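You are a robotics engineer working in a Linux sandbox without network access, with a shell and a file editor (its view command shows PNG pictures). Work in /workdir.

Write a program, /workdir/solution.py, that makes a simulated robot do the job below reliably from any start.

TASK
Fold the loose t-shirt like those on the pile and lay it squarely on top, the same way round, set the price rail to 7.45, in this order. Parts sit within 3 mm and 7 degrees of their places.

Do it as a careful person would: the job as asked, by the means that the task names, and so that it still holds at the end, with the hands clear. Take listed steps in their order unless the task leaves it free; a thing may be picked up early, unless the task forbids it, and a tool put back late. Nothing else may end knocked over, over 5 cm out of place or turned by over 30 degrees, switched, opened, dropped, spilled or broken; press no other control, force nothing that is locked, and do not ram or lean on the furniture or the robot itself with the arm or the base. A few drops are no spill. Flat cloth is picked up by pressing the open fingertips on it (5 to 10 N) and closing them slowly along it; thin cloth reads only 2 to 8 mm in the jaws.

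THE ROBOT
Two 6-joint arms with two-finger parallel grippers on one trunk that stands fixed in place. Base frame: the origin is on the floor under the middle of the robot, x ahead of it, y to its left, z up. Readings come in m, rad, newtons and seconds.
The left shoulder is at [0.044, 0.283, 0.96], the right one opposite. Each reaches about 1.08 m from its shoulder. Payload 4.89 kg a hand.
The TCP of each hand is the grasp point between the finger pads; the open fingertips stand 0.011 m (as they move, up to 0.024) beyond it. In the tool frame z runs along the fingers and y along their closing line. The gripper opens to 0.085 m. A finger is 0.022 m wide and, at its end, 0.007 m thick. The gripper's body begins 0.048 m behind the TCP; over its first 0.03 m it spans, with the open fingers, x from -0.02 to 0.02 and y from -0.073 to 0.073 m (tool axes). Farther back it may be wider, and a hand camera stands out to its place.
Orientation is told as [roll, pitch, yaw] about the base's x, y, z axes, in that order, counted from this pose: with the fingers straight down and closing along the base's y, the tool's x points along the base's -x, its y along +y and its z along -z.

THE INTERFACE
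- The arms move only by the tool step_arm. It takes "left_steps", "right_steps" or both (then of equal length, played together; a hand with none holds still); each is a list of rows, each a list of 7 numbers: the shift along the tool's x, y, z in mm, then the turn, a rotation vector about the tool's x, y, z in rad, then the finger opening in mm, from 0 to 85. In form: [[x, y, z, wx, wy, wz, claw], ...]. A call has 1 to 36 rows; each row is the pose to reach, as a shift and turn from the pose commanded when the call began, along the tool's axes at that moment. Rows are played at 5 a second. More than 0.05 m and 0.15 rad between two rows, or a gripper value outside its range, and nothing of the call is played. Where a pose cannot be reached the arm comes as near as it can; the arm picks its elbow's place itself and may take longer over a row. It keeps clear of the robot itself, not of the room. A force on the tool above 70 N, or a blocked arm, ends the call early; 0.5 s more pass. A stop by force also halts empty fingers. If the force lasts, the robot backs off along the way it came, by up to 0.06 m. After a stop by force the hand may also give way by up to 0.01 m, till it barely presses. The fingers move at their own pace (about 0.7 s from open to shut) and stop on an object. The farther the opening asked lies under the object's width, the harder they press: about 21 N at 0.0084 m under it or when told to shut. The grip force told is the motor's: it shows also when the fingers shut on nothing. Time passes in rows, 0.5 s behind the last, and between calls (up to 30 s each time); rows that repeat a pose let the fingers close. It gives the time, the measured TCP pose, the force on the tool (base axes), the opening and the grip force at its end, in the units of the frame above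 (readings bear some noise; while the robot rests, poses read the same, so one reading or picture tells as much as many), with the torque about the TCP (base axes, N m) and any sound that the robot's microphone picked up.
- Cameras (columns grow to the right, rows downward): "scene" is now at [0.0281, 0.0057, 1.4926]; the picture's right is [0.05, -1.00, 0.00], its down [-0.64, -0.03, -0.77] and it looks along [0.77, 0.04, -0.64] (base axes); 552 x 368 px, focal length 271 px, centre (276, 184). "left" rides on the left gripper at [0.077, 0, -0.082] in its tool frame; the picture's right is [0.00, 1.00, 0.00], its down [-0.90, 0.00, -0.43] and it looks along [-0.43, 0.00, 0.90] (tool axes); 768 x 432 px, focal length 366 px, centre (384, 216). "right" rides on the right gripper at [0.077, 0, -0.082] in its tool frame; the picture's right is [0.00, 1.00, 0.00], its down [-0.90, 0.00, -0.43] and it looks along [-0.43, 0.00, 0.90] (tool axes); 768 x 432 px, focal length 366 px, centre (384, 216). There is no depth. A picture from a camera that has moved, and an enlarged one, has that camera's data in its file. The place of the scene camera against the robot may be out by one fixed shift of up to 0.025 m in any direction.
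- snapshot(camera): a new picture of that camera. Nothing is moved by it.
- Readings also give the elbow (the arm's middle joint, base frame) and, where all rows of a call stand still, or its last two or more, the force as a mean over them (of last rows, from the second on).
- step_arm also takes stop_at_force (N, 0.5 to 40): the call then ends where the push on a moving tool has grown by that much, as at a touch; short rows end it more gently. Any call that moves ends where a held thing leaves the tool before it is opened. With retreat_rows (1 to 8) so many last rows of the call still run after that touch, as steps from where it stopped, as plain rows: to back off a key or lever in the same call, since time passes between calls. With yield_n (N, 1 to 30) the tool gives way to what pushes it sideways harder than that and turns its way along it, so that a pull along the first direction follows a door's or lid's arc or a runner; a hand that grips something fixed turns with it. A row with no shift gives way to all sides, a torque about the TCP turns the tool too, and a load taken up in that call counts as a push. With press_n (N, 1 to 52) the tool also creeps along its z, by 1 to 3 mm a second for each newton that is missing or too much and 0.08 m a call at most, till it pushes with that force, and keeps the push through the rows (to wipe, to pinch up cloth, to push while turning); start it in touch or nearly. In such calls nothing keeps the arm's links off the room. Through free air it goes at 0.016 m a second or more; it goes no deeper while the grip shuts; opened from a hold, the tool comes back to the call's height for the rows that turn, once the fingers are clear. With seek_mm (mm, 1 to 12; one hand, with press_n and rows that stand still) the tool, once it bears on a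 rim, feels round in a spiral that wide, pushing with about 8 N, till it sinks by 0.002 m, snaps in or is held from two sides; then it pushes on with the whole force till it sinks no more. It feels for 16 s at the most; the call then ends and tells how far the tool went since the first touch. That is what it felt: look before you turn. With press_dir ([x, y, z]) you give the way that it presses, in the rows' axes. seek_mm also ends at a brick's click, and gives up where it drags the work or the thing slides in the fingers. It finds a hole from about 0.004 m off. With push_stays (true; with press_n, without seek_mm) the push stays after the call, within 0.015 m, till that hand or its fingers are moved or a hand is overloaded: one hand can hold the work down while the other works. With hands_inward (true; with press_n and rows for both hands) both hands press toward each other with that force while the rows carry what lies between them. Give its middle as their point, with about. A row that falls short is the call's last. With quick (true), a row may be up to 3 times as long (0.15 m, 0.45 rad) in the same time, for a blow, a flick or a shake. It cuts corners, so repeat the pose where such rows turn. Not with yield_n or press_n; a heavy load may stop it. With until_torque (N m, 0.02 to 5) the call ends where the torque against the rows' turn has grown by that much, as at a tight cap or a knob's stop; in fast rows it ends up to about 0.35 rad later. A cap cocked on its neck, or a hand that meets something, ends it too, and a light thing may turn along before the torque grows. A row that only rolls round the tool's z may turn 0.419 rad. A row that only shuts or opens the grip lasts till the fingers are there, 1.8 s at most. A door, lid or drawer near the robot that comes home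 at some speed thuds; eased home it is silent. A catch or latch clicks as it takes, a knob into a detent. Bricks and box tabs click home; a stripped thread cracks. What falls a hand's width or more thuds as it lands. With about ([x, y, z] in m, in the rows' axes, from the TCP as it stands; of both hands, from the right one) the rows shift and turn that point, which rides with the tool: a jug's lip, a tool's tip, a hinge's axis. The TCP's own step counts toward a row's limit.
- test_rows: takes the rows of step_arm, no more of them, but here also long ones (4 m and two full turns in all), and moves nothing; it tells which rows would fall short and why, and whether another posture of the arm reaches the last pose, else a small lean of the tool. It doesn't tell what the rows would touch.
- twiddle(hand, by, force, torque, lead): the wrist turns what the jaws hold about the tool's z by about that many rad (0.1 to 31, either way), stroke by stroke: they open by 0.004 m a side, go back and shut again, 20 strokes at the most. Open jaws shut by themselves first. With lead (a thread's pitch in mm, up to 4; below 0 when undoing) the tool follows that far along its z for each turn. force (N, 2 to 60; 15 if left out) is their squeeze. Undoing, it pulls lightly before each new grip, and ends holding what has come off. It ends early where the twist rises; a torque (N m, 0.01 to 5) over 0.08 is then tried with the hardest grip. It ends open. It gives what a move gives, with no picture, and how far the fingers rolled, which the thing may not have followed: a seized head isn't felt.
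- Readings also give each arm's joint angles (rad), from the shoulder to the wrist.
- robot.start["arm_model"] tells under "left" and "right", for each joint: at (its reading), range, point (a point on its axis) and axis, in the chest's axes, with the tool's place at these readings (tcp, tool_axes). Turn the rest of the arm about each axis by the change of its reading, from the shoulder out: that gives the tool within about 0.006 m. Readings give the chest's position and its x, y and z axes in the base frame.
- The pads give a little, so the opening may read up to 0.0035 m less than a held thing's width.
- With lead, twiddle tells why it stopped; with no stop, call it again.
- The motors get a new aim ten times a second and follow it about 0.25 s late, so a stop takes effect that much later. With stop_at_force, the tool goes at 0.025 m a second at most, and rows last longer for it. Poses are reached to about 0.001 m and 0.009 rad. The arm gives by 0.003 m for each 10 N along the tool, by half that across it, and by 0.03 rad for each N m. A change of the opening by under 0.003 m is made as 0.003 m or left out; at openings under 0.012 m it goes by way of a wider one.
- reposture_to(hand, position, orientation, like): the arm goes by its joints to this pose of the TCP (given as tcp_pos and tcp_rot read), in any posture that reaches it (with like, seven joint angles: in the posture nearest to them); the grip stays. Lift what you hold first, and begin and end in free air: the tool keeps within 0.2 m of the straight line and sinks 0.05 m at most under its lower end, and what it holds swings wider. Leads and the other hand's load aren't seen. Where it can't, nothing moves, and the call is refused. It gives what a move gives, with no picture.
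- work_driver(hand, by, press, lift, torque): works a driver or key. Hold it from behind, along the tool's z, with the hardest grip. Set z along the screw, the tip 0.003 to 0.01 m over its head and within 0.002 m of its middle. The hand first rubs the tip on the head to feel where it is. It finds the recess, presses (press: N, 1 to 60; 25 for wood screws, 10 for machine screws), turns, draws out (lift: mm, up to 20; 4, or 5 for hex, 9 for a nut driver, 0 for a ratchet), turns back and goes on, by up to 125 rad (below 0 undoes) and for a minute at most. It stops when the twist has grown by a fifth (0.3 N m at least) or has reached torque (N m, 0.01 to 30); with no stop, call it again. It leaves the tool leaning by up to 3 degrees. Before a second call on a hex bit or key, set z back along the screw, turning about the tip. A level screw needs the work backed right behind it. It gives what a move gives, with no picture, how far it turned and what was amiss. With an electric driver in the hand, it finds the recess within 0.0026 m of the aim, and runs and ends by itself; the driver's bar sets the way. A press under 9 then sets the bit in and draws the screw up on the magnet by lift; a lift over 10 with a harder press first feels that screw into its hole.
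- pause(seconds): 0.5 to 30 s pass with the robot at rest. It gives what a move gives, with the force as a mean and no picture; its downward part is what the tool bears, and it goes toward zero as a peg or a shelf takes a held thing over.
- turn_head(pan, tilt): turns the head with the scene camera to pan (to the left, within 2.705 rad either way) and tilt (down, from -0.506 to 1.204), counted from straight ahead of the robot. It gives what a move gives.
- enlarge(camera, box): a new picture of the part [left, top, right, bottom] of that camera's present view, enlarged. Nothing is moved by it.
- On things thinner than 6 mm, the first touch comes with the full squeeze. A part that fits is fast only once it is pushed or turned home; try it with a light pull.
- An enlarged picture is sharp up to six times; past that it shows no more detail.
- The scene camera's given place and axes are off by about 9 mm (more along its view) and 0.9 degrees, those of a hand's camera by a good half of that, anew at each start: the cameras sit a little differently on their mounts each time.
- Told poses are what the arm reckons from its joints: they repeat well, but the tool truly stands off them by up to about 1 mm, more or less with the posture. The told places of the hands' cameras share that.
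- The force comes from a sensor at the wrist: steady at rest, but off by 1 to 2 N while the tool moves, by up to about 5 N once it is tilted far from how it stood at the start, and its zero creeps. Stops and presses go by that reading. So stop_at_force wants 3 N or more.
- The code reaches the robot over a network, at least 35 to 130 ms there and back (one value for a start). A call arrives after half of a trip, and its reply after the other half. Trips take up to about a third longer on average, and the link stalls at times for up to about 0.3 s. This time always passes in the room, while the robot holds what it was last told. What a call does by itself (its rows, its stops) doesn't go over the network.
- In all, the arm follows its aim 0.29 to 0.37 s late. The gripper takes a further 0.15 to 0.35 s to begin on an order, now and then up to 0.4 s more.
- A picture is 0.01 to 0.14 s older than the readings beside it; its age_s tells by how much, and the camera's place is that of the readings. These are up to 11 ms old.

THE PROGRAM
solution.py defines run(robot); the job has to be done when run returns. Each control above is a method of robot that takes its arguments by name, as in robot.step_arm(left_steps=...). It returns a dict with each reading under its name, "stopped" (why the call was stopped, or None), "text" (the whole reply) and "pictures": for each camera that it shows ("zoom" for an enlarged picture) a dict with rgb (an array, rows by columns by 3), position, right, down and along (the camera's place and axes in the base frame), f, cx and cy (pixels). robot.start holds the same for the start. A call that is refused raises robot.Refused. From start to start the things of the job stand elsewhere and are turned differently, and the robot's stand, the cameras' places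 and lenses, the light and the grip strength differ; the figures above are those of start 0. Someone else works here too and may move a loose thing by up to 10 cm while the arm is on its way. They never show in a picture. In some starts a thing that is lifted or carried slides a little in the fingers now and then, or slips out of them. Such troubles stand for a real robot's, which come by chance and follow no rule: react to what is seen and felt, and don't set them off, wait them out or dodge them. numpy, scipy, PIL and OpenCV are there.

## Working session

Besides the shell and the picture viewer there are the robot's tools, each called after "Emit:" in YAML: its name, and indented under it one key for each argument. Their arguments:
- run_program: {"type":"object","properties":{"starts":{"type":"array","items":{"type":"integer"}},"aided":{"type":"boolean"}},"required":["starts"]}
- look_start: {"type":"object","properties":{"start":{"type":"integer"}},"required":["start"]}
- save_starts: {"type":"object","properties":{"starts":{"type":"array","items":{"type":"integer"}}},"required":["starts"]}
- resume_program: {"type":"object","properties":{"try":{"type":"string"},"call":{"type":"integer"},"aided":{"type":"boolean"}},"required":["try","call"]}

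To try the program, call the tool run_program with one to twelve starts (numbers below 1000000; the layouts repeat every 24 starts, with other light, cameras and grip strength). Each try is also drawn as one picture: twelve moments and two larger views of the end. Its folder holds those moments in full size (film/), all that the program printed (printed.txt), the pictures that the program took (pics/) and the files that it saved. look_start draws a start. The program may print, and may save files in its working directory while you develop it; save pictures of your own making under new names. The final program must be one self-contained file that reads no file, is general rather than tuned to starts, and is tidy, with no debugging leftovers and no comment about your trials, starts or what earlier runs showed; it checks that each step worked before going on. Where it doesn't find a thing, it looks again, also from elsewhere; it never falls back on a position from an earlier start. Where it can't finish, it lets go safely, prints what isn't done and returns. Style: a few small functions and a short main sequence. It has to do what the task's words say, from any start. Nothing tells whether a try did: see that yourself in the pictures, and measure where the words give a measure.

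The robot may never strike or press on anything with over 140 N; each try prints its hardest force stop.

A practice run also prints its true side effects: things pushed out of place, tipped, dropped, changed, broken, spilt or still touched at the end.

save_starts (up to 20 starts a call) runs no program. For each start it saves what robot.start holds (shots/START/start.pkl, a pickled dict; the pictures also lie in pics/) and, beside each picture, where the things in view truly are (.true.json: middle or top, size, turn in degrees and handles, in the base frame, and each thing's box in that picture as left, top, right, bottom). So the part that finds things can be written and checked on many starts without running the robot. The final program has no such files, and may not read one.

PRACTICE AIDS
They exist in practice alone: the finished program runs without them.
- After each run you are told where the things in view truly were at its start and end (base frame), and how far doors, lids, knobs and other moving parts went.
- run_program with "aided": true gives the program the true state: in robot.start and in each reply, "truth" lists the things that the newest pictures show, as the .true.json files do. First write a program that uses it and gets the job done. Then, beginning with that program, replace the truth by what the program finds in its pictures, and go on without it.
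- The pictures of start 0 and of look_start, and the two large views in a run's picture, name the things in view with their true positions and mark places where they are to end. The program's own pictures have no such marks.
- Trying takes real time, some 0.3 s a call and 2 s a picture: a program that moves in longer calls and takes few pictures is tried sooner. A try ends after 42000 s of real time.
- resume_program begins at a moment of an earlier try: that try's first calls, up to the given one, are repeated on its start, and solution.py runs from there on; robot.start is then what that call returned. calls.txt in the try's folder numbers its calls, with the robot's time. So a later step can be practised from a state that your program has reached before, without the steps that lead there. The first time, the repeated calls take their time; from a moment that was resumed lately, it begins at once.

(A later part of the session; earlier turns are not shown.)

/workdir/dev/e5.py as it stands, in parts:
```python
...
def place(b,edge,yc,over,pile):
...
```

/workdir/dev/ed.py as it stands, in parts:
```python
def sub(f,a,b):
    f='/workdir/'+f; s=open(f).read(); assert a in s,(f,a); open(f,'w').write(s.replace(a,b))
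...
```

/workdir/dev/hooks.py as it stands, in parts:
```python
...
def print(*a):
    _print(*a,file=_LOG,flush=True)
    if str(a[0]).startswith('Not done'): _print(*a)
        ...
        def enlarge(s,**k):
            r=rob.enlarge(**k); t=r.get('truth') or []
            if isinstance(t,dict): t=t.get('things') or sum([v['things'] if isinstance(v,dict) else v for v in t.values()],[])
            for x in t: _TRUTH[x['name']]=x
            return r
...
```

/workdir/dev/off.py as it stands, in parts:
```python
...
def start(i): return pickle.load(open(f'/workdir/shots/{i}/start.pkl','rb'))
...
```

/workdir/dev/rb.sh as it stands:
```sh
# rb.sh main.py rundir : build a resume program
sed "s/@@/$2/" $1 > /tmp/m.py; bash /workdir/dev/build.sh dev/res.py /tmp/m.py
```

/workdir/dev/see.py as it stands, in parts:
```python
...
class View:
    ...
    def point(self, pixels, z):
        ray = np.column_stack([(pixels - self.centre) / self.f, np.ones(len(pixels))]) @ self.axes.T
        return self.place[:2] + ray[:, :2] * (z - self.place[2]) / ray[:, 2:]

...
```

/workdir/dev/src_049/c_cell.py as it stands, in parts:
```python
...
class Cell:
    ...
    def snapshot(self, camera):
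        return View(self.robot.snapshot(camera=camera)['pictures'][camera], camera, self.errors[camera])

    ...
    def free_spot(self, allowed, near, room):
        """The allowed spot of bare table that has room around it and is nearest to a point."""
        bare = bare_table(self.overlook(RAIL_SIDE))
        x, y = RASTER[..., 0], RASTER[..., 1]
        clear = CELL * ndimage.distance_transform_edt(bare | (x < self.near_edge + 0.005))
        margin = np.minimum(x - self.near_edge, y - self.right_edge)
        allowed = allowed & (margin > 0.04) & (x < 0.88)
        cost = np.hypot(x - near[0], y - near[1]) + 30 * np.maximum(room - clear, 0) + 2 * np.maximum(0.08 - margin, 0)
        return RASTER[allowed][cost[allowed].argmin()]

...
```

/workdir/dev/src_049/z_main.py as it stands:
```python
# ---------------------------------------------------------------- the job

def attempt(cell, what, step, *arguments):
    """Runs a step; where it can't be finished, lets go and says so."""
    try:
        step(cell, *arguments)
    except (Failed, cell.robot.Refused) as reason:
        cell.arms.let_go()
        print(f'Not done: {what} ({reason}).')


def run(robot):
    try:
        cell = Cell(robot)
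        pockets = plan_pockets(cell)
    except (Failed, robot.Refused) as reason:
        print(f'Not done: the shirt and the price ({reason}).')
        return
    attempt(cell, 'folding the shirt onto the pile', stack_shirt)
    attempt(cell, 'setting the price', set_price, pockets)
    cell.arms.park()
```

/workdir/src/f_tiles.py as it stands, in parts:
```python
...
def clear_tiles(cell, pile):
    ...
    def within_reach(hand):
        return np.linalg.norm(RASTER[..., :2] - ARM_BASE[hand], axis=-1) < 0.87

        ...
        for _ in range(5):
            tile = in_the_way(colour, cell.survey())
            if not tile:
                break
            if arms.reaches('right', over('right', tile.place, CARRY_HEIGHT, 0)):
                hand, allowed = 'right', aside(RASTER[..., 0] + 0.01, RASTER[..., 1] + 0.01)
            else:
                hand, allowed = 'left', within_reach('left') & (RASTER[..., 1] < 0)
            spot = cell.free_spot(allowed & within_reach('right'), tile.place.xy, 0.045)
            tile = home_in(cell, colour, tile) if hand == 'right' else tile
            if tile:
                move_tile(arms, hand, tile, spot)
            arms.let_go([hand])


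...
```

View /workdir/pics/m.png

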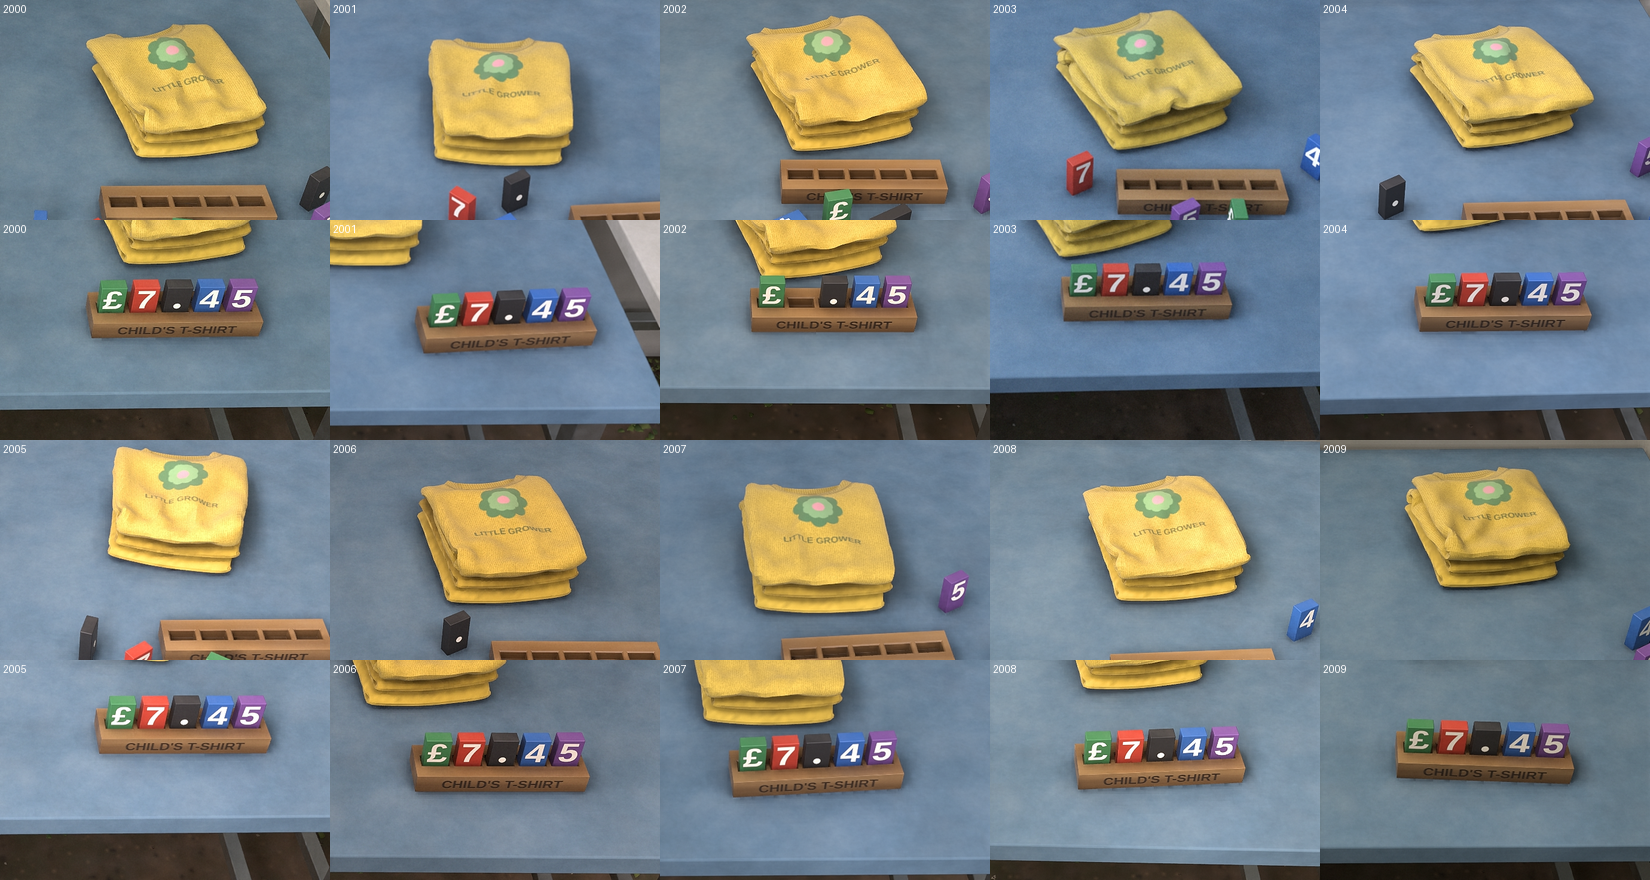

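View /workdir/runs/050_start2002/film.png

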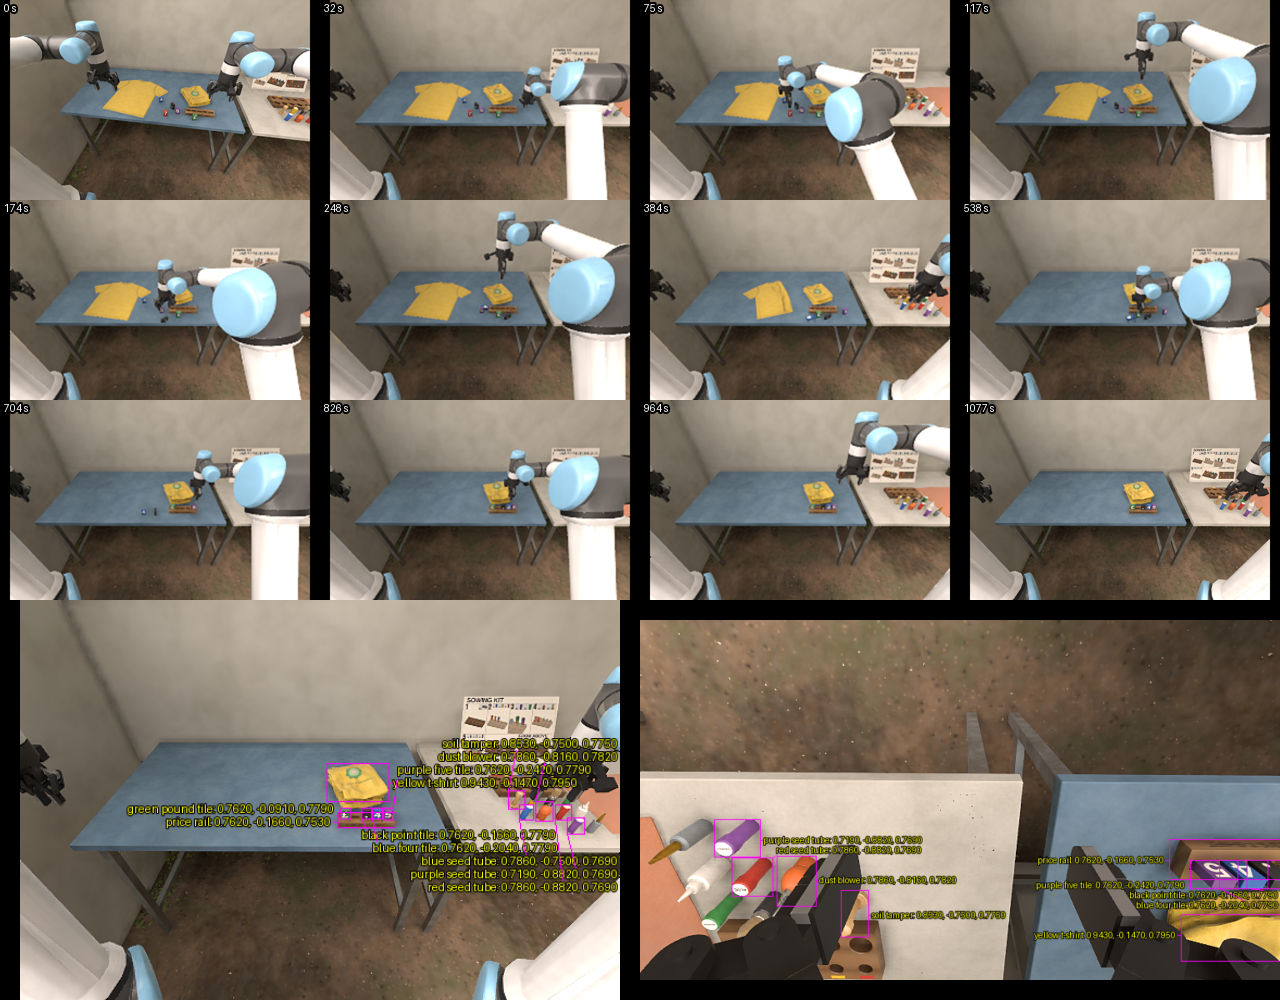

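```bash
cd /workdir; sed -n 30,66p runs/050_start2002/calls.txt | cut -c1-200; ls runs/050_start2002/pics | grep png | sort -n | sed -n 20,45p | tr '\n' ' '; cat dev/at.py | head -20
```

```text
30 51.2 s step_arm
31 51.2 s snapshot
32 58.3 s step_arm
33 58.3 s enlarge
34 61.9 s step_arm
35 62.0 s snapshot
36 67.5 s step_arm
37 67.6 s snapshot
38 70.9 s step_arm
39 70.9 s enlarge
40 75.2 s step_arm
41 75.2 s snapshot
42 76.6 s step_arm
43 78.5 s step_arm
44 80.7 s step_arm
45 81.8 s step_arm
46 86.7 s step_arm
47 88.0 s step_arm
48 89.7 s step_arm
49 90.8 s step_arm
50 94.1 s step_arm
51 94.2 s enlarge
52 97.5 s step_arm
53 97.5 s snapshot
54 103.1 s step_arm
55 103.1 s snapshot
56 106.5 s step_arm
57 106.5 s snapshot
58 109.2 s step_arm
59 109.3 s snapshot
60 113.3 s step_arm
61 113.3 s enlarge
62 116.9 s step_arm
63 116.9 s snapshot
64 122.8 s step_arm
65 122.8 s snapshot
66 126.5 s step_arm
042_zoom.png 044_right.png 047_right.png 049_zoom.png 052_right.png 065_zoom.png 067_right.png 070_right.png 072_right.png 075_right.png 077_zoom.png 080_right.png 082_right.png 085_zoom.png 087_right.png 099_zoom.png 102_right.png 104_right.png 107_right.png 109_zoom.png 111_right.png 114_right.png 127_zoom.png 129_right.png 132_right.png 134_zoom.png # at.py rundir t0 t1 [cam]: picture files taken between two robot times
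import sys,glob,re
d=sys.argv[1]; t0,t1=map(float,sys.argv[2:4]); cam=sys.argv[4] if len(sys.argv)>4 else ''
calls=[l.split() for l in open(d+'/calls.txt') if re.match(r'\s*\d+ ',l)]
T=[float(c[1]) for c in calls if c[3] in('snapshot','enlarge')]
F=sorted(glob.glob(d+'/pics/*.png'),key=lambda f:int(f.split('/')[-1].split('_')[0]))
F=[f for f in F if not f.split('/')[-1].startswith('000_')][-len(T):]
print(*[f for f,t in zip(F,T[-len(F):]) if t0<=t<=t1 and cam in f])
```

```bash
cd /workdir; python3 - <<'EOF'
from PIL import Image,ImageDraw
d='runs/050_start2002/pics/'
fs=['049_zoom','052_right','065_zoom','067_right']
W,H=768,460
m=Image.new('RGB',(2*W,2*H))
for i,f in enumerate(fs):
    im=Image.open(d+f+'.png'); im.thumbnail((W,H)); ImageDraw.Draw(im).text((3,3),f); m.paste(im,(W*(i%2),H*(i//2)))
m.save('pics/m.png')
EOF
ls runs/050_start2002
```

```text
calls.txt
film
film.png
pics
printed.txt
solution.py
```

View /workdir/pics/m.png

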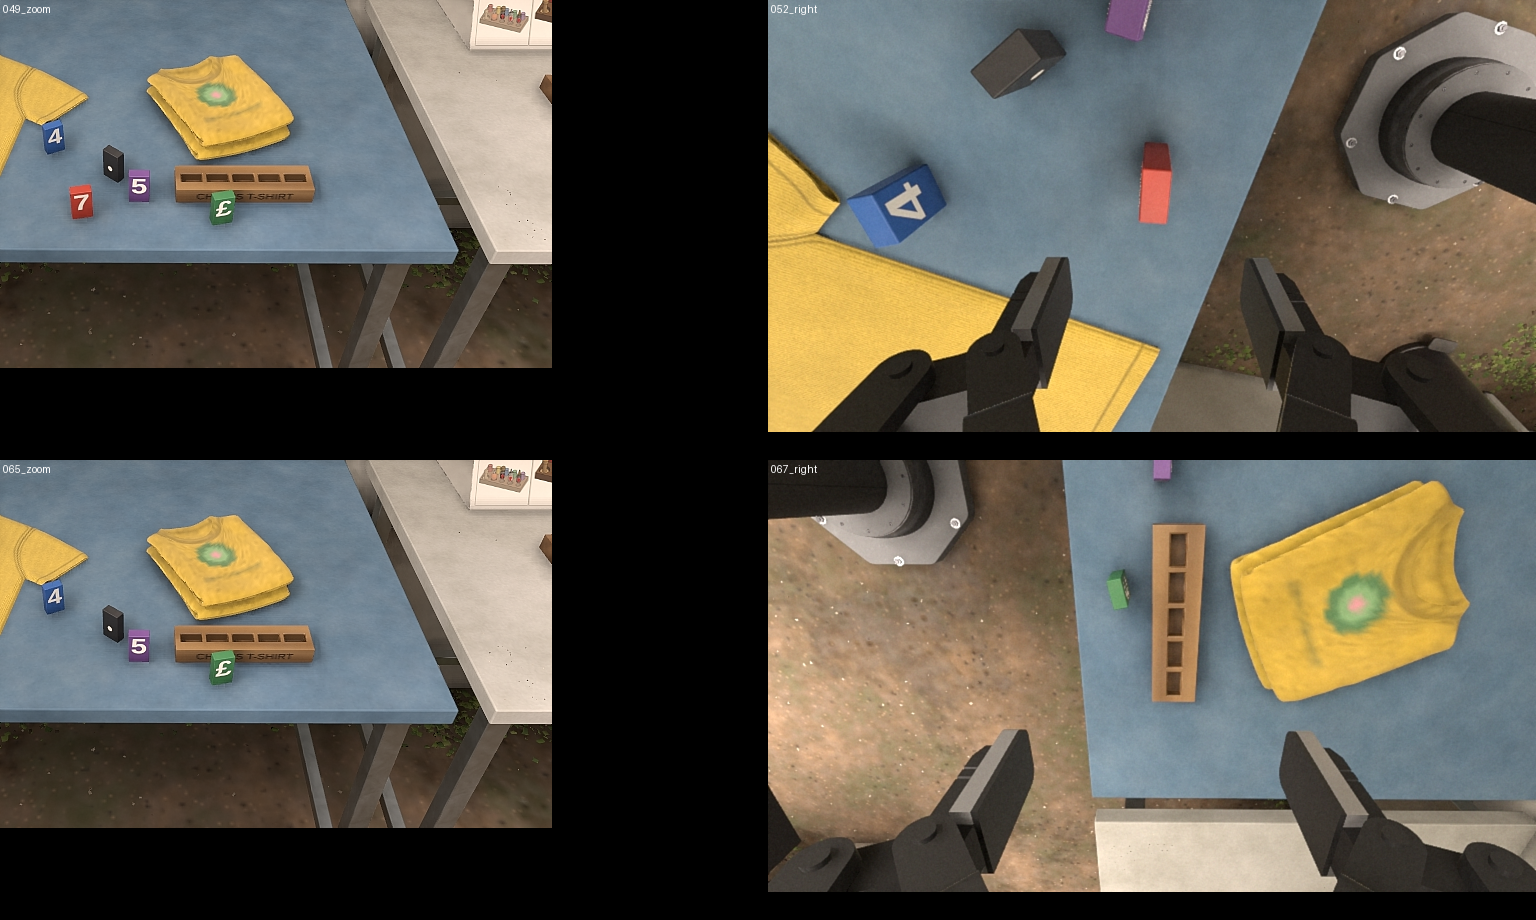

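```bash
cd /workdir; cp solution.py dev/final_050.py; cat > solution.py <<'EOF'
def run(robot):
    print(robot.start['text'][:900])
    for i in range(2):
        r=robot.enlarge(camera='scene',box=[200,100,400,233])
        r=robot.snapshot(camera='right')
        t=r.get('truth') or []
        if isinstance(t,dict): t=t.get('things') or sum([v['things'] if isinstance(v,dict) else v for v in t.values()],[])
        print([(x['name'],x.get('middle')) for x in t if 'seven' in x['name']])
        r=robot.pause(seconds=0.5); print([l for l in r['text'].split('\n') if 'ound' in l])
EOF
```

```text
(no output)
```

Emit:
resume_program:
  try: "050_start2002"
  call: 47
  aided: true

```text
start 2002: the program ran to its end; ended at 90 s after 6 calls; force stops 0; side effects: price seven on the floor; picture: runs/051_start2002/film.png
truly, at the start (base frame, m): yellow t-shirt middle [0.923, 0.347, 0.742], its own corners (two of the hem, then the upper outer ends) [[0.668, 0.218, 0.742], [0.721, 0.547, 0.742], [1.076, 0.578, 0.743], [0.996, 0.08, 0.742]], the middle of its top edge [1.123, 0.315, 0.742], 100% lying open; price rail middle [0.763, -0.166, 0.753], turned -90.0 degrees; green pound tile middle [0.702, -0.129, 0.766], turned 102.0 degrees; red seven tile middle [0.713, 0.069, 0.766], turned 101.0 degrees; black point tile middle [0.792, 0.025, 0.766], turned -130.0 degrees; blue four tile middle [0.853, 0.121, 0.766], turned 116.0 degrees; purple five tile middle [0.745, -0.013, 0.766], turned -91.0 degrees
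truly, at the end (base frame, m): yellow t-shirt middle [0.923, 0.347, 0.742], its own corners (two of the hem, then the upper outer ends) [[0.668, 0.218, 0.742], [0.721, 0.547, 0.742], [1.076, 0.578, 0.743], [0.996, 0.08, 0.742]], the middle of its top edge [1.123, 0.315, 0.742], 100% lying open; price rail middle [0.763, -0.166, 0.753], turned -90.0 degrees; green pound tile middle [0.702, -0.129, 0.766], turned 102.0 degrees; red seven tile middle [0.29, 0.731, 0.015], turned 110.0 degrees; black point tile middle [0.792, 0.025, 0.766], turned -130.0 degrees; blue four tile middle [0.853, 0.121, 0.766], turned 116.0 degrees; purple five tile middle [0.745, -0.013, 0.766], turned -91.0 degrees; folded yellow t-shirt middle [0.952, -0.143, 0.75], turned -69.0 degrees; folded yellow t-shirt middle [0.955, -0.144, 0.771], turned -66.0 degrees
t: 88.0
left_tcp_pos: [0.5692, 0.68, 1.0236]
left_tcp_rot: [0.002, 0.002, -0.002]
left_contact_force: [0.3, 0.0, 0.1]
left_wrist_torque: [-0.02, 0.04, -0.01]
left_width: 0.0852
left_finger_force: 0.1
left_joint angles: [-0.707, 0.19, 0.0, 1.67, 1.859, 1.574, -0.709]
left_elbow: [0.1258, 0.4671, 1.3769]
right_tcp_pos: [0.6892, -0.0722, 0.8212]
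right_tcp_rot: [0.001, 0.002, -1.04]
right_contact_force: [-0.2, 0.6, -0.6]
right_wrist_torque: [-0.05, -0.04, 0.0]
right_width: 0.0069
right_finger_force: 0.0
right_joint angles: [0.318, 0.717, 0.0, 1.442, 2.161, 1.569, 1.358]
right_elbow: [0.3231, -0.3261, 1.2799]
right joints allow a turn about the tool's z of: [1.571, -4.363]
chest position: [-0.0, 0.0001, 0.9599]
chest axes: [[1.0, 0.0, 0.0], [0.0, 1.0, 0.0], [0.0, 0.0, 1.0]]
head pan, tilt: [-0.002, 0.702]
stopped in row 5 (right hand): the held thing left the tool; the commanded pose is now t
[('red seven tile', None)]
[]
[('red seven tile', None)]
[]
```

```bash
cd /workdir; cp dev/final_050.py solution.py; for f in $(grep -l -E "set_down.* w [0-7]\.|TAKE FAILED|seat_tile -> False" runs/*/log.txt); do echo "== $f"; grep -A3 -E "set_down.* w [0-7]\.|TAKE FAILED|seat_tile -> False|\(right hand\): the held.*\{\} right" $f | grep -v -E "left want|find_shirt|holds_cloth|true corners" | cut -c1-190 | sed 's/the held thing left the tool; the comma/LEFT/' | head -24; done | head -150
```

```text
== runs/027_start1004/log.txt
   set_down right [ 0.752 -0.182  0.033] short by 0.0255 [0.2, 0.7, 4.2] w 5.9 (right hand): the force on the tool changed
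== runs/027_start1006/log.txt
  NOT ARRIVED t=87 stopped in row 6 (right hand): LEFT {} right want [ 0.67  -0.096  0.049] got [ 0.679 -0.059  0.11 ]
   set_down right [ 0.67  -0.096  0.033] short by 0.0771 [-0.3, 0.0, 0.2] w 6.5 (right hand): the held thing left the tool;
home_in purple -> up 0.5mm (0.743 -0.040 53.0) t=112 
  NOT ARRIVED t=122 stopped in row 13 (right hand): the held thing left the tool; the comm {} right want [ 0.69  -0.482  0.049] got [ 0.699 -0.409  0.11 ]
   set_down right [ 0.69  -0.482  0.033] short by 0.0772 [0.3, 0.1, 0.3] w 6.7  (right hand): the held thing left the tool
== runs/034_start1013/log.txt
   TAKE FAILED right [ 0.809 -0.165  0.006] 5.1000000000000005
   TAKE FAILED right [ 0.805 -0.164  0.004] 6.8999999999999995
   TAKE FAILED right [ 0.804 -0.164  0.004] 6.3
fish_out green -> None t=506 
home_in red -> up 1.2mm (0.705 -0.073 120.4) t=517 
   set_down right [ 0.721 -0.201  0.046] short by 0.0102 [0.1, 0.3, -0.4] w 14.7 (right hand): the force on the tool changed
--
   TAKE FAILED right [ 0.602 -0.305  0.004] 6.0
fish_out black -> None t=610 
home_in blue -> up 1.6mm (0.804 -0.206 6.8) t=630 
   set_down right [ 0.722 -0.277  0.046] short by 0.0023 [-0.9, 0.9, 1.5] w 15.3  (right hand): the force on the tool change
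--
seat_tile -> False t=969 foot 0.0395 w 14.7
   set_down right [ 0.648 -0.074  0.033] short by -0.0001 [-0.1, 0.7, 1.3] w 14.7 (right hand): the force on the tool changed
home_in black -> up 2.0mm (0.648 -0.075 120.1) t=996 
   set_down right [ 0.72  -0.25   0.046] short by 0.0261 [-0.1, 1.2, 1.2] w 14.7 (right hand): the force on the tool changed
seat_tile -> False t=1015 foot 0.0391 w 14.7
   set_down right [0.68  0.018 0.033] short by -0.0006 [-0.1, 0.9, 1.4] w 14.7 (right hand): the force on the tool changed
home_in black -> up 1.9mm (0.679 0.018 119.8) t=1051 
   set_down right [ 0.72  -0.259  0.046] short by 0.0160 [-0.1, 0.5, 0.5] w 14.7 (right hand): the force on the tool changed
seat_tile -> False t=1090 foot 0.0213 w 14.7
   set_down right [ 0.68  -0.074  0.033] short by -0.0060 [-0.2, 0.7, 0.9] w 14.7 
home_in black -> EDGE 1.8mm (0.696 -0.105 115.3) t=1118 
toward_top black -> (0.696 -0.105 295.3) t=1122 
== runs/035_start1013/log.txt
seat_tile -> False t=1036 foot 0.0212 w 14.7
   set_down right [ 0.658 -0.078  0.033] short by -0.0060 [-0.4, 0.4, 1.0] w 14.7 
home_in blue -> up 3.4mm (0.724 -0.284 90.5) t=1073 
   set_down right [ 0.723 -0.298  0.046] short by -0.0060 [0.1, 0.6, 1.2] w 14.7 
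== runs/036_start1009/log.txt
seat_tile -> False t=566 foot 0.0209 w 14.7
   set_down right [0.678 0.028 0.033] short by 0.0080 [0.4, 0.6, 1.9] w 14.7 (right hand): the force on the tool changed
home_in purple -> up 0.8mm (0.633 -0.063 -43.7) t=590 
   set_down right [ 0.697 -0.178  0.046] short by 0.0102 [1.0, 0.2, 0.7] w 14.7 (right hand): the force on the tool changed
== runs/036_start1011/log.txt
seat_tile -> False t=721 foot 0.0201 w 14.8
   set_down right [ 0.73  -0.33   0.033] short by 0.0067 [0.1, -0.6, 0.8] w 14.8 (right hand): the force on the tool changed
home_in purple -> up 0.6mm (0.871 -0.278 120.9) t=745 
   set_down right [ 0.77  -0.22   0.046] short by 0.0118 [0.1, -0.8, 0.5] w 14.8 (right hand): the force on the tool changed
== runs/036_start1024/log.txt
  NOT ARRIVED t=642 stopped in row 6 (right hand): LEFT {} right want [ 0.752 -0.142  0.13 ] got [ 0.741 -0.32   0.116]
seat_tile -> False t=642 foot 0.0826 w 6.0
unseated -> ['black', 'purple'] t=647 
   set_down right [0.68  0.034 0.004] short by 0.0089 [-1.2, -0.6, 1.8] w 14.7  (right hand): the force on the tool change
fish_out black -> None t=713 
== runs/047_start1056/log.txt
  NOT ARRIVED t=89 stopped in row 4 (right hand): LEFT {} right want [ 0.754 -0.072  0.049] got [ 0.754 -0.072  0.064]
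   set_down right [ 0.754 -0.072  0.033] short by 0.0310 [0.8, 0.8, 0.3] w 5.6 (right hand): the held thing left the tool;
```

```bash
cd /workdir; python3 - <<'EOF'
from PIL import Image,ImageDraw
import glob,subprocess
d='runs/050_start2002'
fs=subprocess.run(['python3','dev/at.py',d,'130','345','zoom'],capture_output=True,text=True).stdout.split()
print(len(fs))
W,H=400,267
fs=fs[:16]
m=Image.new('RGB',(4*W,4*H))
for i,f in enumerate(fs):
    im=Image.open(f).resize((W,H)); ImageDraw.Draw(im).text((3,3),f.split('/')[-1]); m.paste(im,(W*(i%4),H*(i//4)))
m.save('pics/m.png')
EOF
```

```text
13
```

View /workdir/pics/m.png

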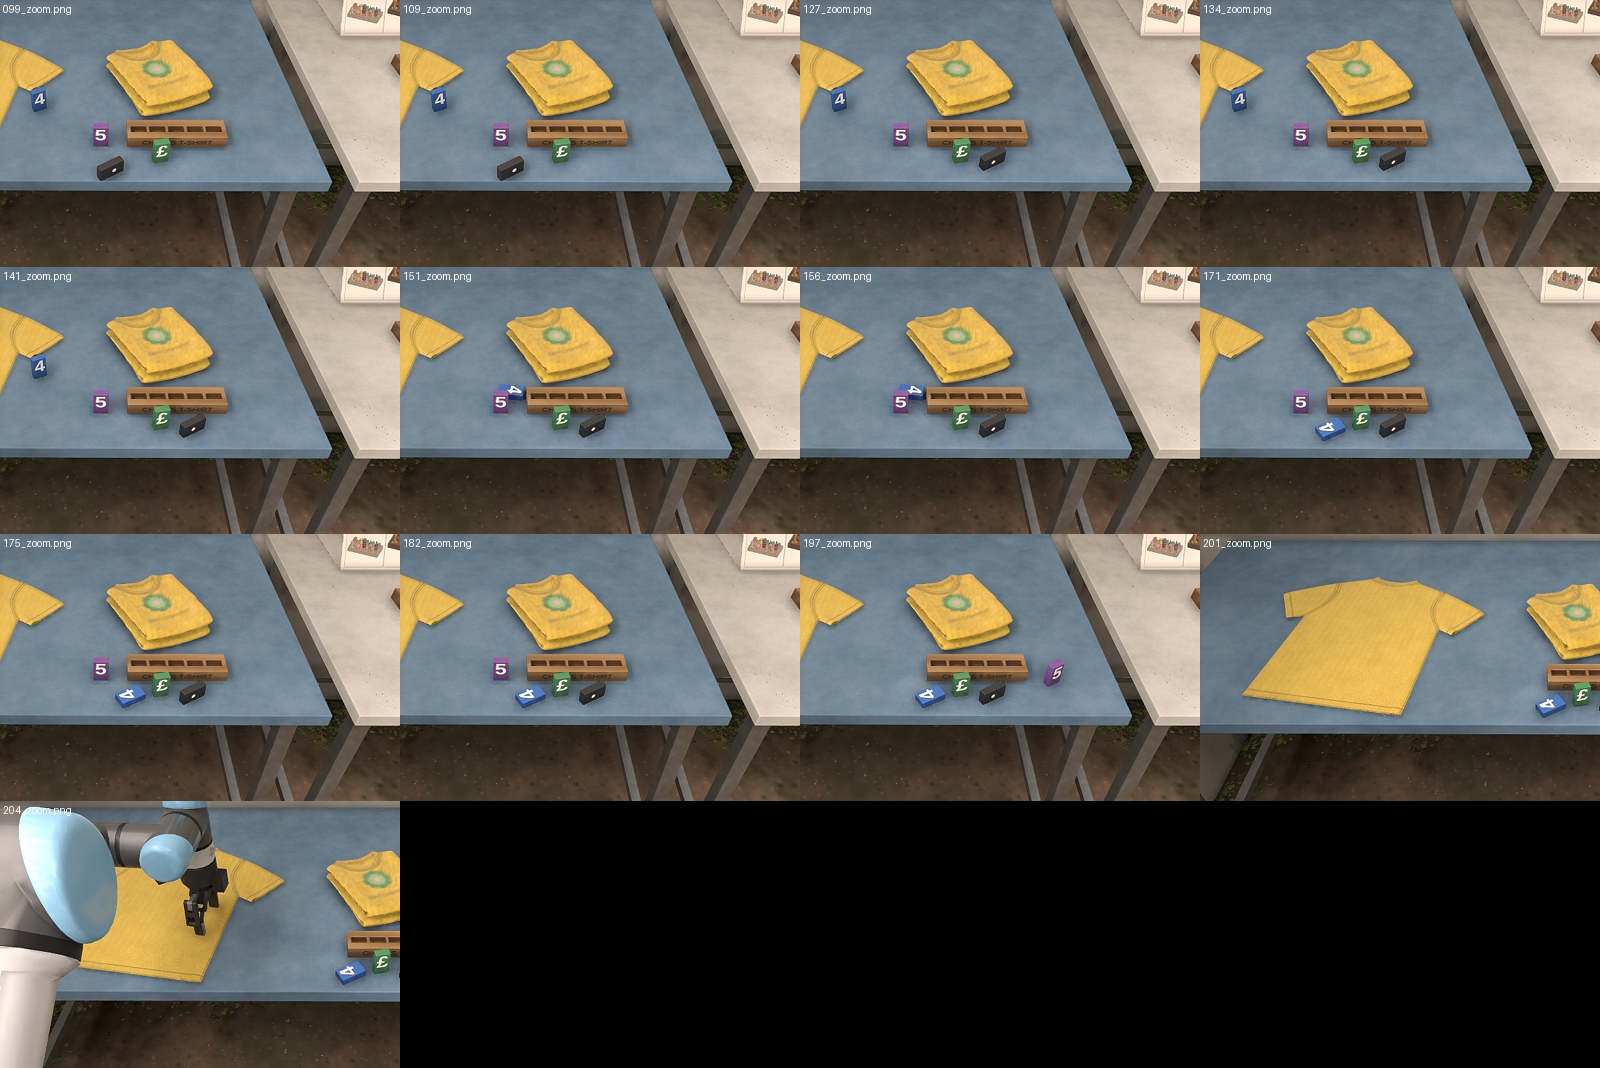

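```bash
cd /workdir; cat > /tmp/e.py <<'EOF'
import sys; sys.path.insert(0,'/workdir/dev')
from ed import *
sub('src/c_cell.py','"""The allowed spot of bare table that has room around it and is nearest to a point."""','"""The allowed spot of bare table that has room around it, is well off the edges and is nearest to a point."""')
sub('src/c_cell.py','30 * np.maximum(room - clear, 0) + 2 * np.maximum(0.08 - margin, 0)','60 * np.maximum(room - clear, 0) + 8 * np.maximum(0.1 - margin, 0)')
sub('src/f_tiles.py',"spot = cell.free_spot(allowed & within_reach('right'), tile.place.xy, 0.045)","spot = cell.free_spot(allowed & within_reach('right'), (cell.near_edge + 0.11, tile.place.xy[1]), 0.045)")
EOF
python3 /tmp/e.py; bash dev/build.sh src/z_main.py; awk 'length>120{print FILENAME":"FNR": "$0}' src/*.py
```

```text
(no output)
```

Emit:
run_program:
  starts: [2002,1006,1013,1024,1056,1009,1011,2000]

```text
start 2002: the program ran to its end; ended at 635 s after 342 calls; force stops 0; side effects: none; picture: runs/052_start2002/film.png
truly, at the start (base frame, m): yellow t-shirt middle [0.923, 0.347, 0.742], its own corners (two of the hem, then the upper outer ends) [[0.668, 0.218, 0.742], [0.721, 0.547, 0.742], [1.076, 0.578, 0.743], [0.996, 0.08, 0.742]], the middle of its top edge [1.123, 0.315, 0.742], 100% lying open; price rail middle [0.763, -0.166, 0.753], turned -90.0 degrees; green pound tile middle [0.702, -0.129, 0.766], turned 102.0 degrees; red seven tile middle [0.713, 0.069, 0.766], turned 101.0 degrees; black point tile middle [0.792, 0.025, 0.766], turned -130.0 degrees; blue four tile middle [0.853, 0.121, 0.766], turned 116.0 degrees; purple five tile middle [0.745, -0.013, 0.766], turned -91.0 degrees
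truly, at the end (base frame, m): yellow t-shirt middle [0.947, -0.142, 0.796], its own corners (two of the hem, then the upper outer ends) [[1.015, -0.073, 0.795], [1.016, -0.149, 0.797], [0.996, -0.134, 0.798], [1.008, -0.134, 0.807]], the middle of its top edge [1.06, -0.103, 0.783], 29% lying open; price rail middle [0.763, -0.167, 0.753], turned -90.0 degrees; green pound tile middle [0.762, -0.092, 0.779], turned 89.0 degrees; red seven tile middle [0.762, -0.13, 0.779], turned 90.0 degrees; black point tile middle [0.763, -0.168, 0.779], turned -90.0 degrees; blue four tile middle [0.762, -0.206, 0.779], turned 90.0 degrees; purple five tile middle [0.762, -0.244, 0.779], turned -90.0 degrees; blue seed tube middle [0.786, -0.75, 0.769], turned -90.0 degrees; dust blower middle [0.786, -0.816, 0.782], turned -90.0 degrees; soil tamper middle [0.853, -0.75, 0.775], turned -90.0 degrees; purple seed tube middle [0.719, -0.882, 0.769], turned -90.0 degrees; yellow seed tube middle [0.853, -0.816, 0.769], turned -90.0 degrees; red seed tube middle [0.786, -0.882, 0.769], turned -90.0 degrees

start 1006: the program ran to its end; ended at 524 s after 276 calls; force stops 0; side effects: none; picture: runs/052_start1006/film.png
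truly, at the start (base frame, m): yellow t-shirt middle [0.899, 0.238, 0.742], its own corners (two of the hem, then the upper outer ends) [[0.682, 0.053, 0.742], [0.655, 0.385, 0.742], [0.993, 0.499, 0.743], [1.034, -0.004, 0.743]], the middle of its top edge [1.101, 0.255, 0.742], 100% lying open; price rail middle [0.695, -0.262, 0.753], turned -83.0 degrees; green pound tile middle [0.626, -0.395, 0.766], turned 63.0 degrees; red seven tile middle [0.62, -0.195, 0.766], turned 99.0 degrees; black point tile middle [0.687, -0.409, 0.766], turned 15.0 degrees; blue four tile middle [0.683, -0.039, 0.766], turned -115.0 degrees; purple five tile middle [0.742, -0.04, 0.766], turned -127.0 degrees
truly, at the end (base frame, m): yellow t-shirt middle [0.891, -0.326, 0.795], its own corners (two of the hem, then the upper outer ends) [[0.993, -0.277, 0.795], [0.969, -0.359, 0.795], [0.946, -0.34, 0.792], [0.941, -0.348, 0.805]], the middle of its top edge [1.003, -0.338, 0.783], 28% lying open; price rail middle [0.695, -0.261, 0.753], turned -83.0 degrees; green pound tile middle [0.685, -0.185, 0.779], turned 97.0 degrees; red seven tile middle [0.69, -0.223, 0.779], turned 97.0 degrees; black point tile middle [0.695, -0.261, 0.779], turned 97.0 degrees; blue four tile middle [0.699, -0.298, 0.779], turned -83.0 degrees; purple five tile middle [0.703, -0.336, 0.779], turned -83.0 degrees; blue seed tube middle [0.736, -0.85, 0.769], turned -90.0 degrees; soil tamper middle [0.803, -0.85, 0.775], turned -90.0 degrees

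start 1013: the program ran to its end; ended at 559 s after 278 calls; force stops 0; side effects: none; picture: runs/052_start1013/film.png
truly, at the start (base frame, m): yellow t-shirt middle [0.894, 0.246, 0.742], its own corners (two of the hem, then the upper outer ends) [[0.656, 0.091, 0.742], [0.672, 0.424, 0.742], [1.02, 0.487, 0.743], [0.998, -0.01, 0.743]], the middle of its top edge [1.097, 0.238, 0.742], 100% lying open; price rail middle [0.722, -0.24, 0.753], turned -89.0 degrees; green pound tile middle [0.655, -0.205, 0.766], turned 78.0 degrees; red seven tile middle [0.765, -0.02, 0.766], turned 93.0 degrees; black point tile middle [0.754, -0.419, 0.766], turned -49.0 degrees; blue four tile middle [0.757, -0.069, 0.766], turned -74.0 degrees; purple five tile middle [0.693, -0.374, 0.766], turned 58.0 degrees; folded yellow t-shirt middle [0.948, -0.249, 0.771], turned -83.0 degrees
truly, at the end (base frame, m): yellow t-shirt middle [0.949, -0.249, 0.795], its own corners (two of the hem, then the upper outer ends) [[1.031, -0.189, 0.789], [1.022, -0.267, 0.788], [1.0, -0.235, 0.787], [1.003, -0.264, 0.804]], the middle of its top edge [1.065, -0.239, 0.783], 29% lying open; price rail middle [0.723, -0.241, 0.753], turned -89.0 degrees; green pound tile middle [0.722, -0.165, 0.779], turned 91.0 degrees; red seven tile middle [0.722, -0.204, 0.779], turned 91.0 degrees; black point tile middle [0.722, -0.241, 0.779], turned 90.0 degrees; blue four tile middle [0.723, -0.28, 0.779], turned -88.0 degrees; purple five tile middle [0.724, -0.317, 0.779], turned 91.0 degrees; blue seed tube middle [0.736, -0.85, 0.769], turned -90.0 degrees; soil tamper middle [0.803, -0.85, 0.775], turned -90.0 degrees

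start 1024: the program ran to its end; ended at 691 s after 364 calls; force stops 0; side effects: none; picture: runs/052_start1024/film.png
truly, at the start (base frame, m): yellow t-shirt middle [0.874, 0.31, 0.742], its own corners (two of the hem, then the upper outer ends) [[0.643, 0.143, 0.742], [0.643, 0.476, 0.742], [0.989, 0.562, 0.743], [0.989, 0.057, 0.743]], the middle of its top edge [1.077, 0.31, 0.742], 100% lying open; price rail middle [0.719, -0.143, 0.753], turned -86.0 degrees; green pound tile middle [0.778, 0.112, 0.766], turned 104.0 degrees; red seven tile middle [0.627, 0.052, 0.766], turned 86.0 degrees; black point tile middle [0.723, -0.312, 0.766], turned 127.0 degrees; blue four tile middle [0.756, 0.031, 0.766], turned 62.0 degrees; purple five tile middle [0.737, -0.389, 0.766], turned -108.0 degrees
truly, at the end (base frame, m): yellow t-shirt middle [0.966, -0.115, 0.797], its own corners (two of the hem, then the upper outer ends) [[1.03, -0.055, 0.791], [1.023, -0.116, 0.789], [1.015, -0.089, 0.787], [1.03, -0.11, 0.799]], the middle of its top edge [1.085, -0.093, 0.783], 30% lying open; price rail middle [0.719, -0.137, 0.753], turned -86.0 degrees; green pound tile middle [0.714, -0.061, 0.779], turned 94.0 degrees; red seven tile middle [0.716, -0.099, 0.779], turned 93.0 degrees; black point tile middle [0.718, -0.137, 0.779], turned -86.0 degrees; blue four tile middle [0.721, -0.175, 0.779], turned 94.0 degrees; purple five tile middle [0.724, -0.212, 0.779], turned -86.0 degrees; blue seed tube middle [0.736, -0.75, 0.769], turned -90.0 degrees; soil tamper middle [0.803, -0.75, 0.775], turned -90.0 degrees; dust blower middle [0.736, -0.816, 0.782], turned -90.0 degrees; purple seed tube middle [0.669, -0.882, 0.769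], turned -90.0 degrees; yellow seed tube middle [0.803, -0.816, 0.769], turned -90.0 degrees; red seed tube middle [0.736, -0.882, 0.769], turned -90.0 degrees

start 1056: the program ran to its end; ended at 565 s after 295 calls; force stops 0; side effects: none; picture: runs/052_start1056/film.png
truly, at the start (base frame, m): yellow t-shirt middle [0.864, 0.236, 0.742], its own corners (two of the hem, then the upper outer ends) [[0.639, 0.061, 0.742], [0.627, 0.394, 0.742], [0.97, 0.492, 0.743], [0.988, -0.012, 0.743]], the middle of its top edge [1.067, 0.243, 0.742], 100% lying open; price rail middle [0.727, -0.258, 0.753], turned -89.0 degrees; green pound tile middle [0.725, -0.429, 0.766], turned 48.0 degrees; red seven tile middle [0.65, -0.094, 0.766], turned -138.0 degrees; black point tile middle [0.646, -0.343, 0.766], turned -120.0 degrees; blue four tile middle [0.689, 0.025, 0.766], turned 173.0 degrees; purple five tile middle [0.644, -0.275, 0.766], turned 133.0 degrees; folded yellow t-shirt middle [0.948, -0.196, 0.771], turned -59.0 degrees; folded yellow t-shirt middle [0.944, -0.198, 0.75], turned -61.0 degrees
truly, at the end (base frame, m): yellow t-shirt middle [0.942, -0.199, 0.797], its own corners (two of the hem, then the upper outer ends) [[1.009, -0.11, 0.79], [1.012, -0.197, 0.79], [0.99, -0.196, 0.795], [0.986, -0.178, 0.8]], the middle of its top edge [1.049, -0.164, 0.783], 29% lying open; price rail middle [0.726, -0.252, 0.753], turned -90.0 degrees; green pound tile middle [0.726, -0.176, 0.779], turned 90.0 degrees; red seven tile middle [0.726, -0.214, 0.779], turned -90.0 degrees; black point tile middle [0.726, -0.252, 0.779], turned -90.0 degrees; blue four tile middle [0.727, -0.29, 0.779], turned -90.0 degrees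; purple five tile middle [0.727, -0.328, 0.779], turned -90.0 degrees; blue seed tube middle [0.736, -0.85, 0.769], turned -90.0 degrees; soil tamper middle [0.803, -0.85, 0.775], turned -90.0 degrees

start 1009: the program ran to its end; ended at 556 s after 301 calls; force stops 0; side effects: none; picture: runs/052_start1009/film.png
truly, at the start (base frame, m): yellow t-shirt middle [0.928, 0.319, 0.742], its own corners (two of the hem, then the upper outer ends) [[0.674, 0.19, 0.742], [0.725, 0.519, 0.742], [1.08, 0.55, 0.743], [1.003, 0.052, 0.743]], the middle of its top edge [1.129, 0.288, 0.742], 100% lying open; price rail middle [0.69, -0.257, 0.753], turned 82.0 degrees; green pound tile middle [0.7, 0.069, 0.766], turned 41.0 degrees; red seven tile middle [0.726, 0.003, 0.766], turned 164.0 degrees; black point tile middle [0.778, -0.089, 0.766], turned 19.0 degrees; blue four tile middle [0.706, -0.083, 0.766], turned -57.0 degrees; purple five tile middle [0.635, -0.063, 0.766], turned 136.0 degrees
truly, at the end (base frame, m): yellow t-shirt middle [0.942, -0.058, 0.797], its own corners (two of the hem, then the upper outer ends) [[1.018, 0.01, 0.789], [1.015, -0.093, 0.793], [0.997, -0.079, 0.81], [0.999, -0.053, 0.802]], the middle of its top edge [1.062, -0.059, 0.783], 29% lying open; price rail middle [0.689, -0.253, 0.753], turned 82.0 degrees; green pound tile middle [0.678, -0.328, 0.779], turned 83.0 degrees; red seven tile middle [0.683, -0.291, 0.779], turned -98.0 degrees; black point tile middle [0.689, -0.253, 0.779], turned 82.0 degrees; blue four tile middle [0.694, -0.215, 0.779], turned 82.0 degrees; purple five tile middle [0.7, -0.177, 0.779], turned -99.0 degrees; blue seed tube middle [0.736, -0.75, 0.769], turned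 -90.0 degrees; soil tamper middle [0.803, -0.75, 0.775], turned -90.0 degrees; dust blower middle [0.736, -0.816, 0.782], turned -90.0 degrees; purple seed tube middle [0.669, -0.882, 0.769], turned -90.0 degrees; yellow seed tube middle [0.803, -0.816, 0.769], turned -90.0 degrees; red seed tube middle [0.736, -0.882, 0.769], turned -90.0 degrees

start 1011: the program ran to its end; ended at 584 s after 312 calls; force stops 0; side effects: none; picture: runs/052_start1011/film.png
truly, at the start (base frame, m): yellow t-shirt middle [0.959, 0.345, 0.742], its own corners (two of the hem, then the upper outer ends) [[0.709, 0.207, 0.742], [0.749, 0.538, 0.742], [1.104, 0.582, 0.743], [1.043, 0.081, 0.743]], the middle of its top edge [1.161, 0.32, 0.742], 100% lying open; price rail middle [0.77, -0.16, 0.753], turned -90.0 degrees; green pound tile middle [0.691, -0.195, 0.766], turned 0.0 degrees; red seven tile middle [0.714, -0.028, 0.766], turned -56.0 degrees; black point tile middle [0.698, -0.274, 0.766], turned -115.0 degrees; blue four tile middle [0.707, -0.133, 0.766], turned -127.0 degrees; purple five tile middle [0.811, 0.099, 0.766], turned -137.0 degrees; folded yellow t-shirt middle [0.98, -0.108, 0.771], turned -108.0 degrees; folded yellow t-shirt middle [0.978, -0.103, 0.75], turned -111.0 degrees
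truly, at the end (base frame, m): yellow t-shirt middle [0.968, -0.119, 0.796], its own corners (two of the hem, then the upper outer ends) [[1.04, -0.065, 0.786], [1.019, -0.14, 0.788], [1.03, -0.125, 0.783], [1.033, -0.119, 0.798]], the middle of its top edge [1.094, -0.123, 0.772], 30% lying open; price rail middle [0.769, -0.158, 0.753], turned -91.0 degrees; green pound tile middle [0.77, -0.082, 0.779], turned 89.0 degrees; red seven tile middle [0.769, -0.119, 0.779], turned 89.0 degrees; black point tile middle [0.769, -0.157, 0.779], turned -91.0 degrees; blue four tile middle [0.768, -0.195, 0.779], turned -91.0 degrees; purple five tile middle [0.768, -0.233, 0.779], turned 90.0 degrees; blue seed tube middle [0.786, -0.75, 0.769], turned -90.0 degrees; dust blower middle [0.786, -0.816, 0.782], turned -90.0 degrees; soil tamper middle [0.853, -0.75, 0.775], turned -90.0 degrees; purple seed tube middle [0.719, -0.882, 0.769], turned -90.0 degrees; yellow seed tube middle [0.853, -0.816, 0.769], turned -90.0 degrees; red seed tube middle [0.786, -0.882, 0.769], turned -90.0 degrees

start 2000: the program ran to its end; ended at 589 s after 313 calls; force stops 0; side effects: none; picture: runs/052_start2000/film.png
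truly, at the start (base frame, m): yellow t-shirt middle [0.87, 0.253, 0.742], its own corners (two of the hem, then the upper outer ends) [[0.645, 0.077, 0.742], [0.632, 0.41, 0.742], [0.975, 0.51, 0.743], [0.995, 0.005, 0.743]], the middle of its top edge [1.073, 0.261, 0.742], 100% lying open; price rail middle [0.704, -0.263, 0.753], turned -90.0 degrees; green pound tile middle [0.645, -0.245, 0.766], turned -99.0 degrees; red seven tile middle [0.788, -0.01, 0.766], turned -168.0 degrees; black point tile middle [0.816, -0.098, 0.766], turned 73.0 degrees; blue four tile middle [0.653, -0.083, 0.766], turned 175.0 degrees; purple five tile middle [0.747, -0.12, 0.766], turned 167.0 degrees; folded yellow t-shirt middle [0.915, -0.29, 0.771], turned -75.0 degrees
truly, at the end (base frame, m): yellow t-shirt middle [0.9, -0.29, 0.795], its own corners (two of the hem, then the upper outer ends) [[0.969, -0.209, 0.788], [0.984, -0.315, 0.795], [0.958, -0.294, 0.796], [0.94, -0.303, 0.8]], the middle of its top edge [1.017, -0.283, 0.783], 30% lying open; price rail middle [0.706, -0.264, 0.753], turned -90.0 degrees; green pound tile middle [0.706, -0.188, 0.779], turned -90.0 degrees; red seven tile middle [0.706, -0.226, 0.779], turned -90.0 degrees; black point tile middle [0.706, -0.264, 0.779], turned 90.0 degrees; blue four tile middle [0.706, -0.302, 0.779], turned -91.0 degrees; purple five tile middle [0.706, -0.34, 0.779], turned -90.0 degrees; blue seed tube middle [0.736, -0.85, 0.769], turned -90.0 degrees; soil tamper middle [0.803, -0.85, 0.775], turned -90.0 degrees
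```

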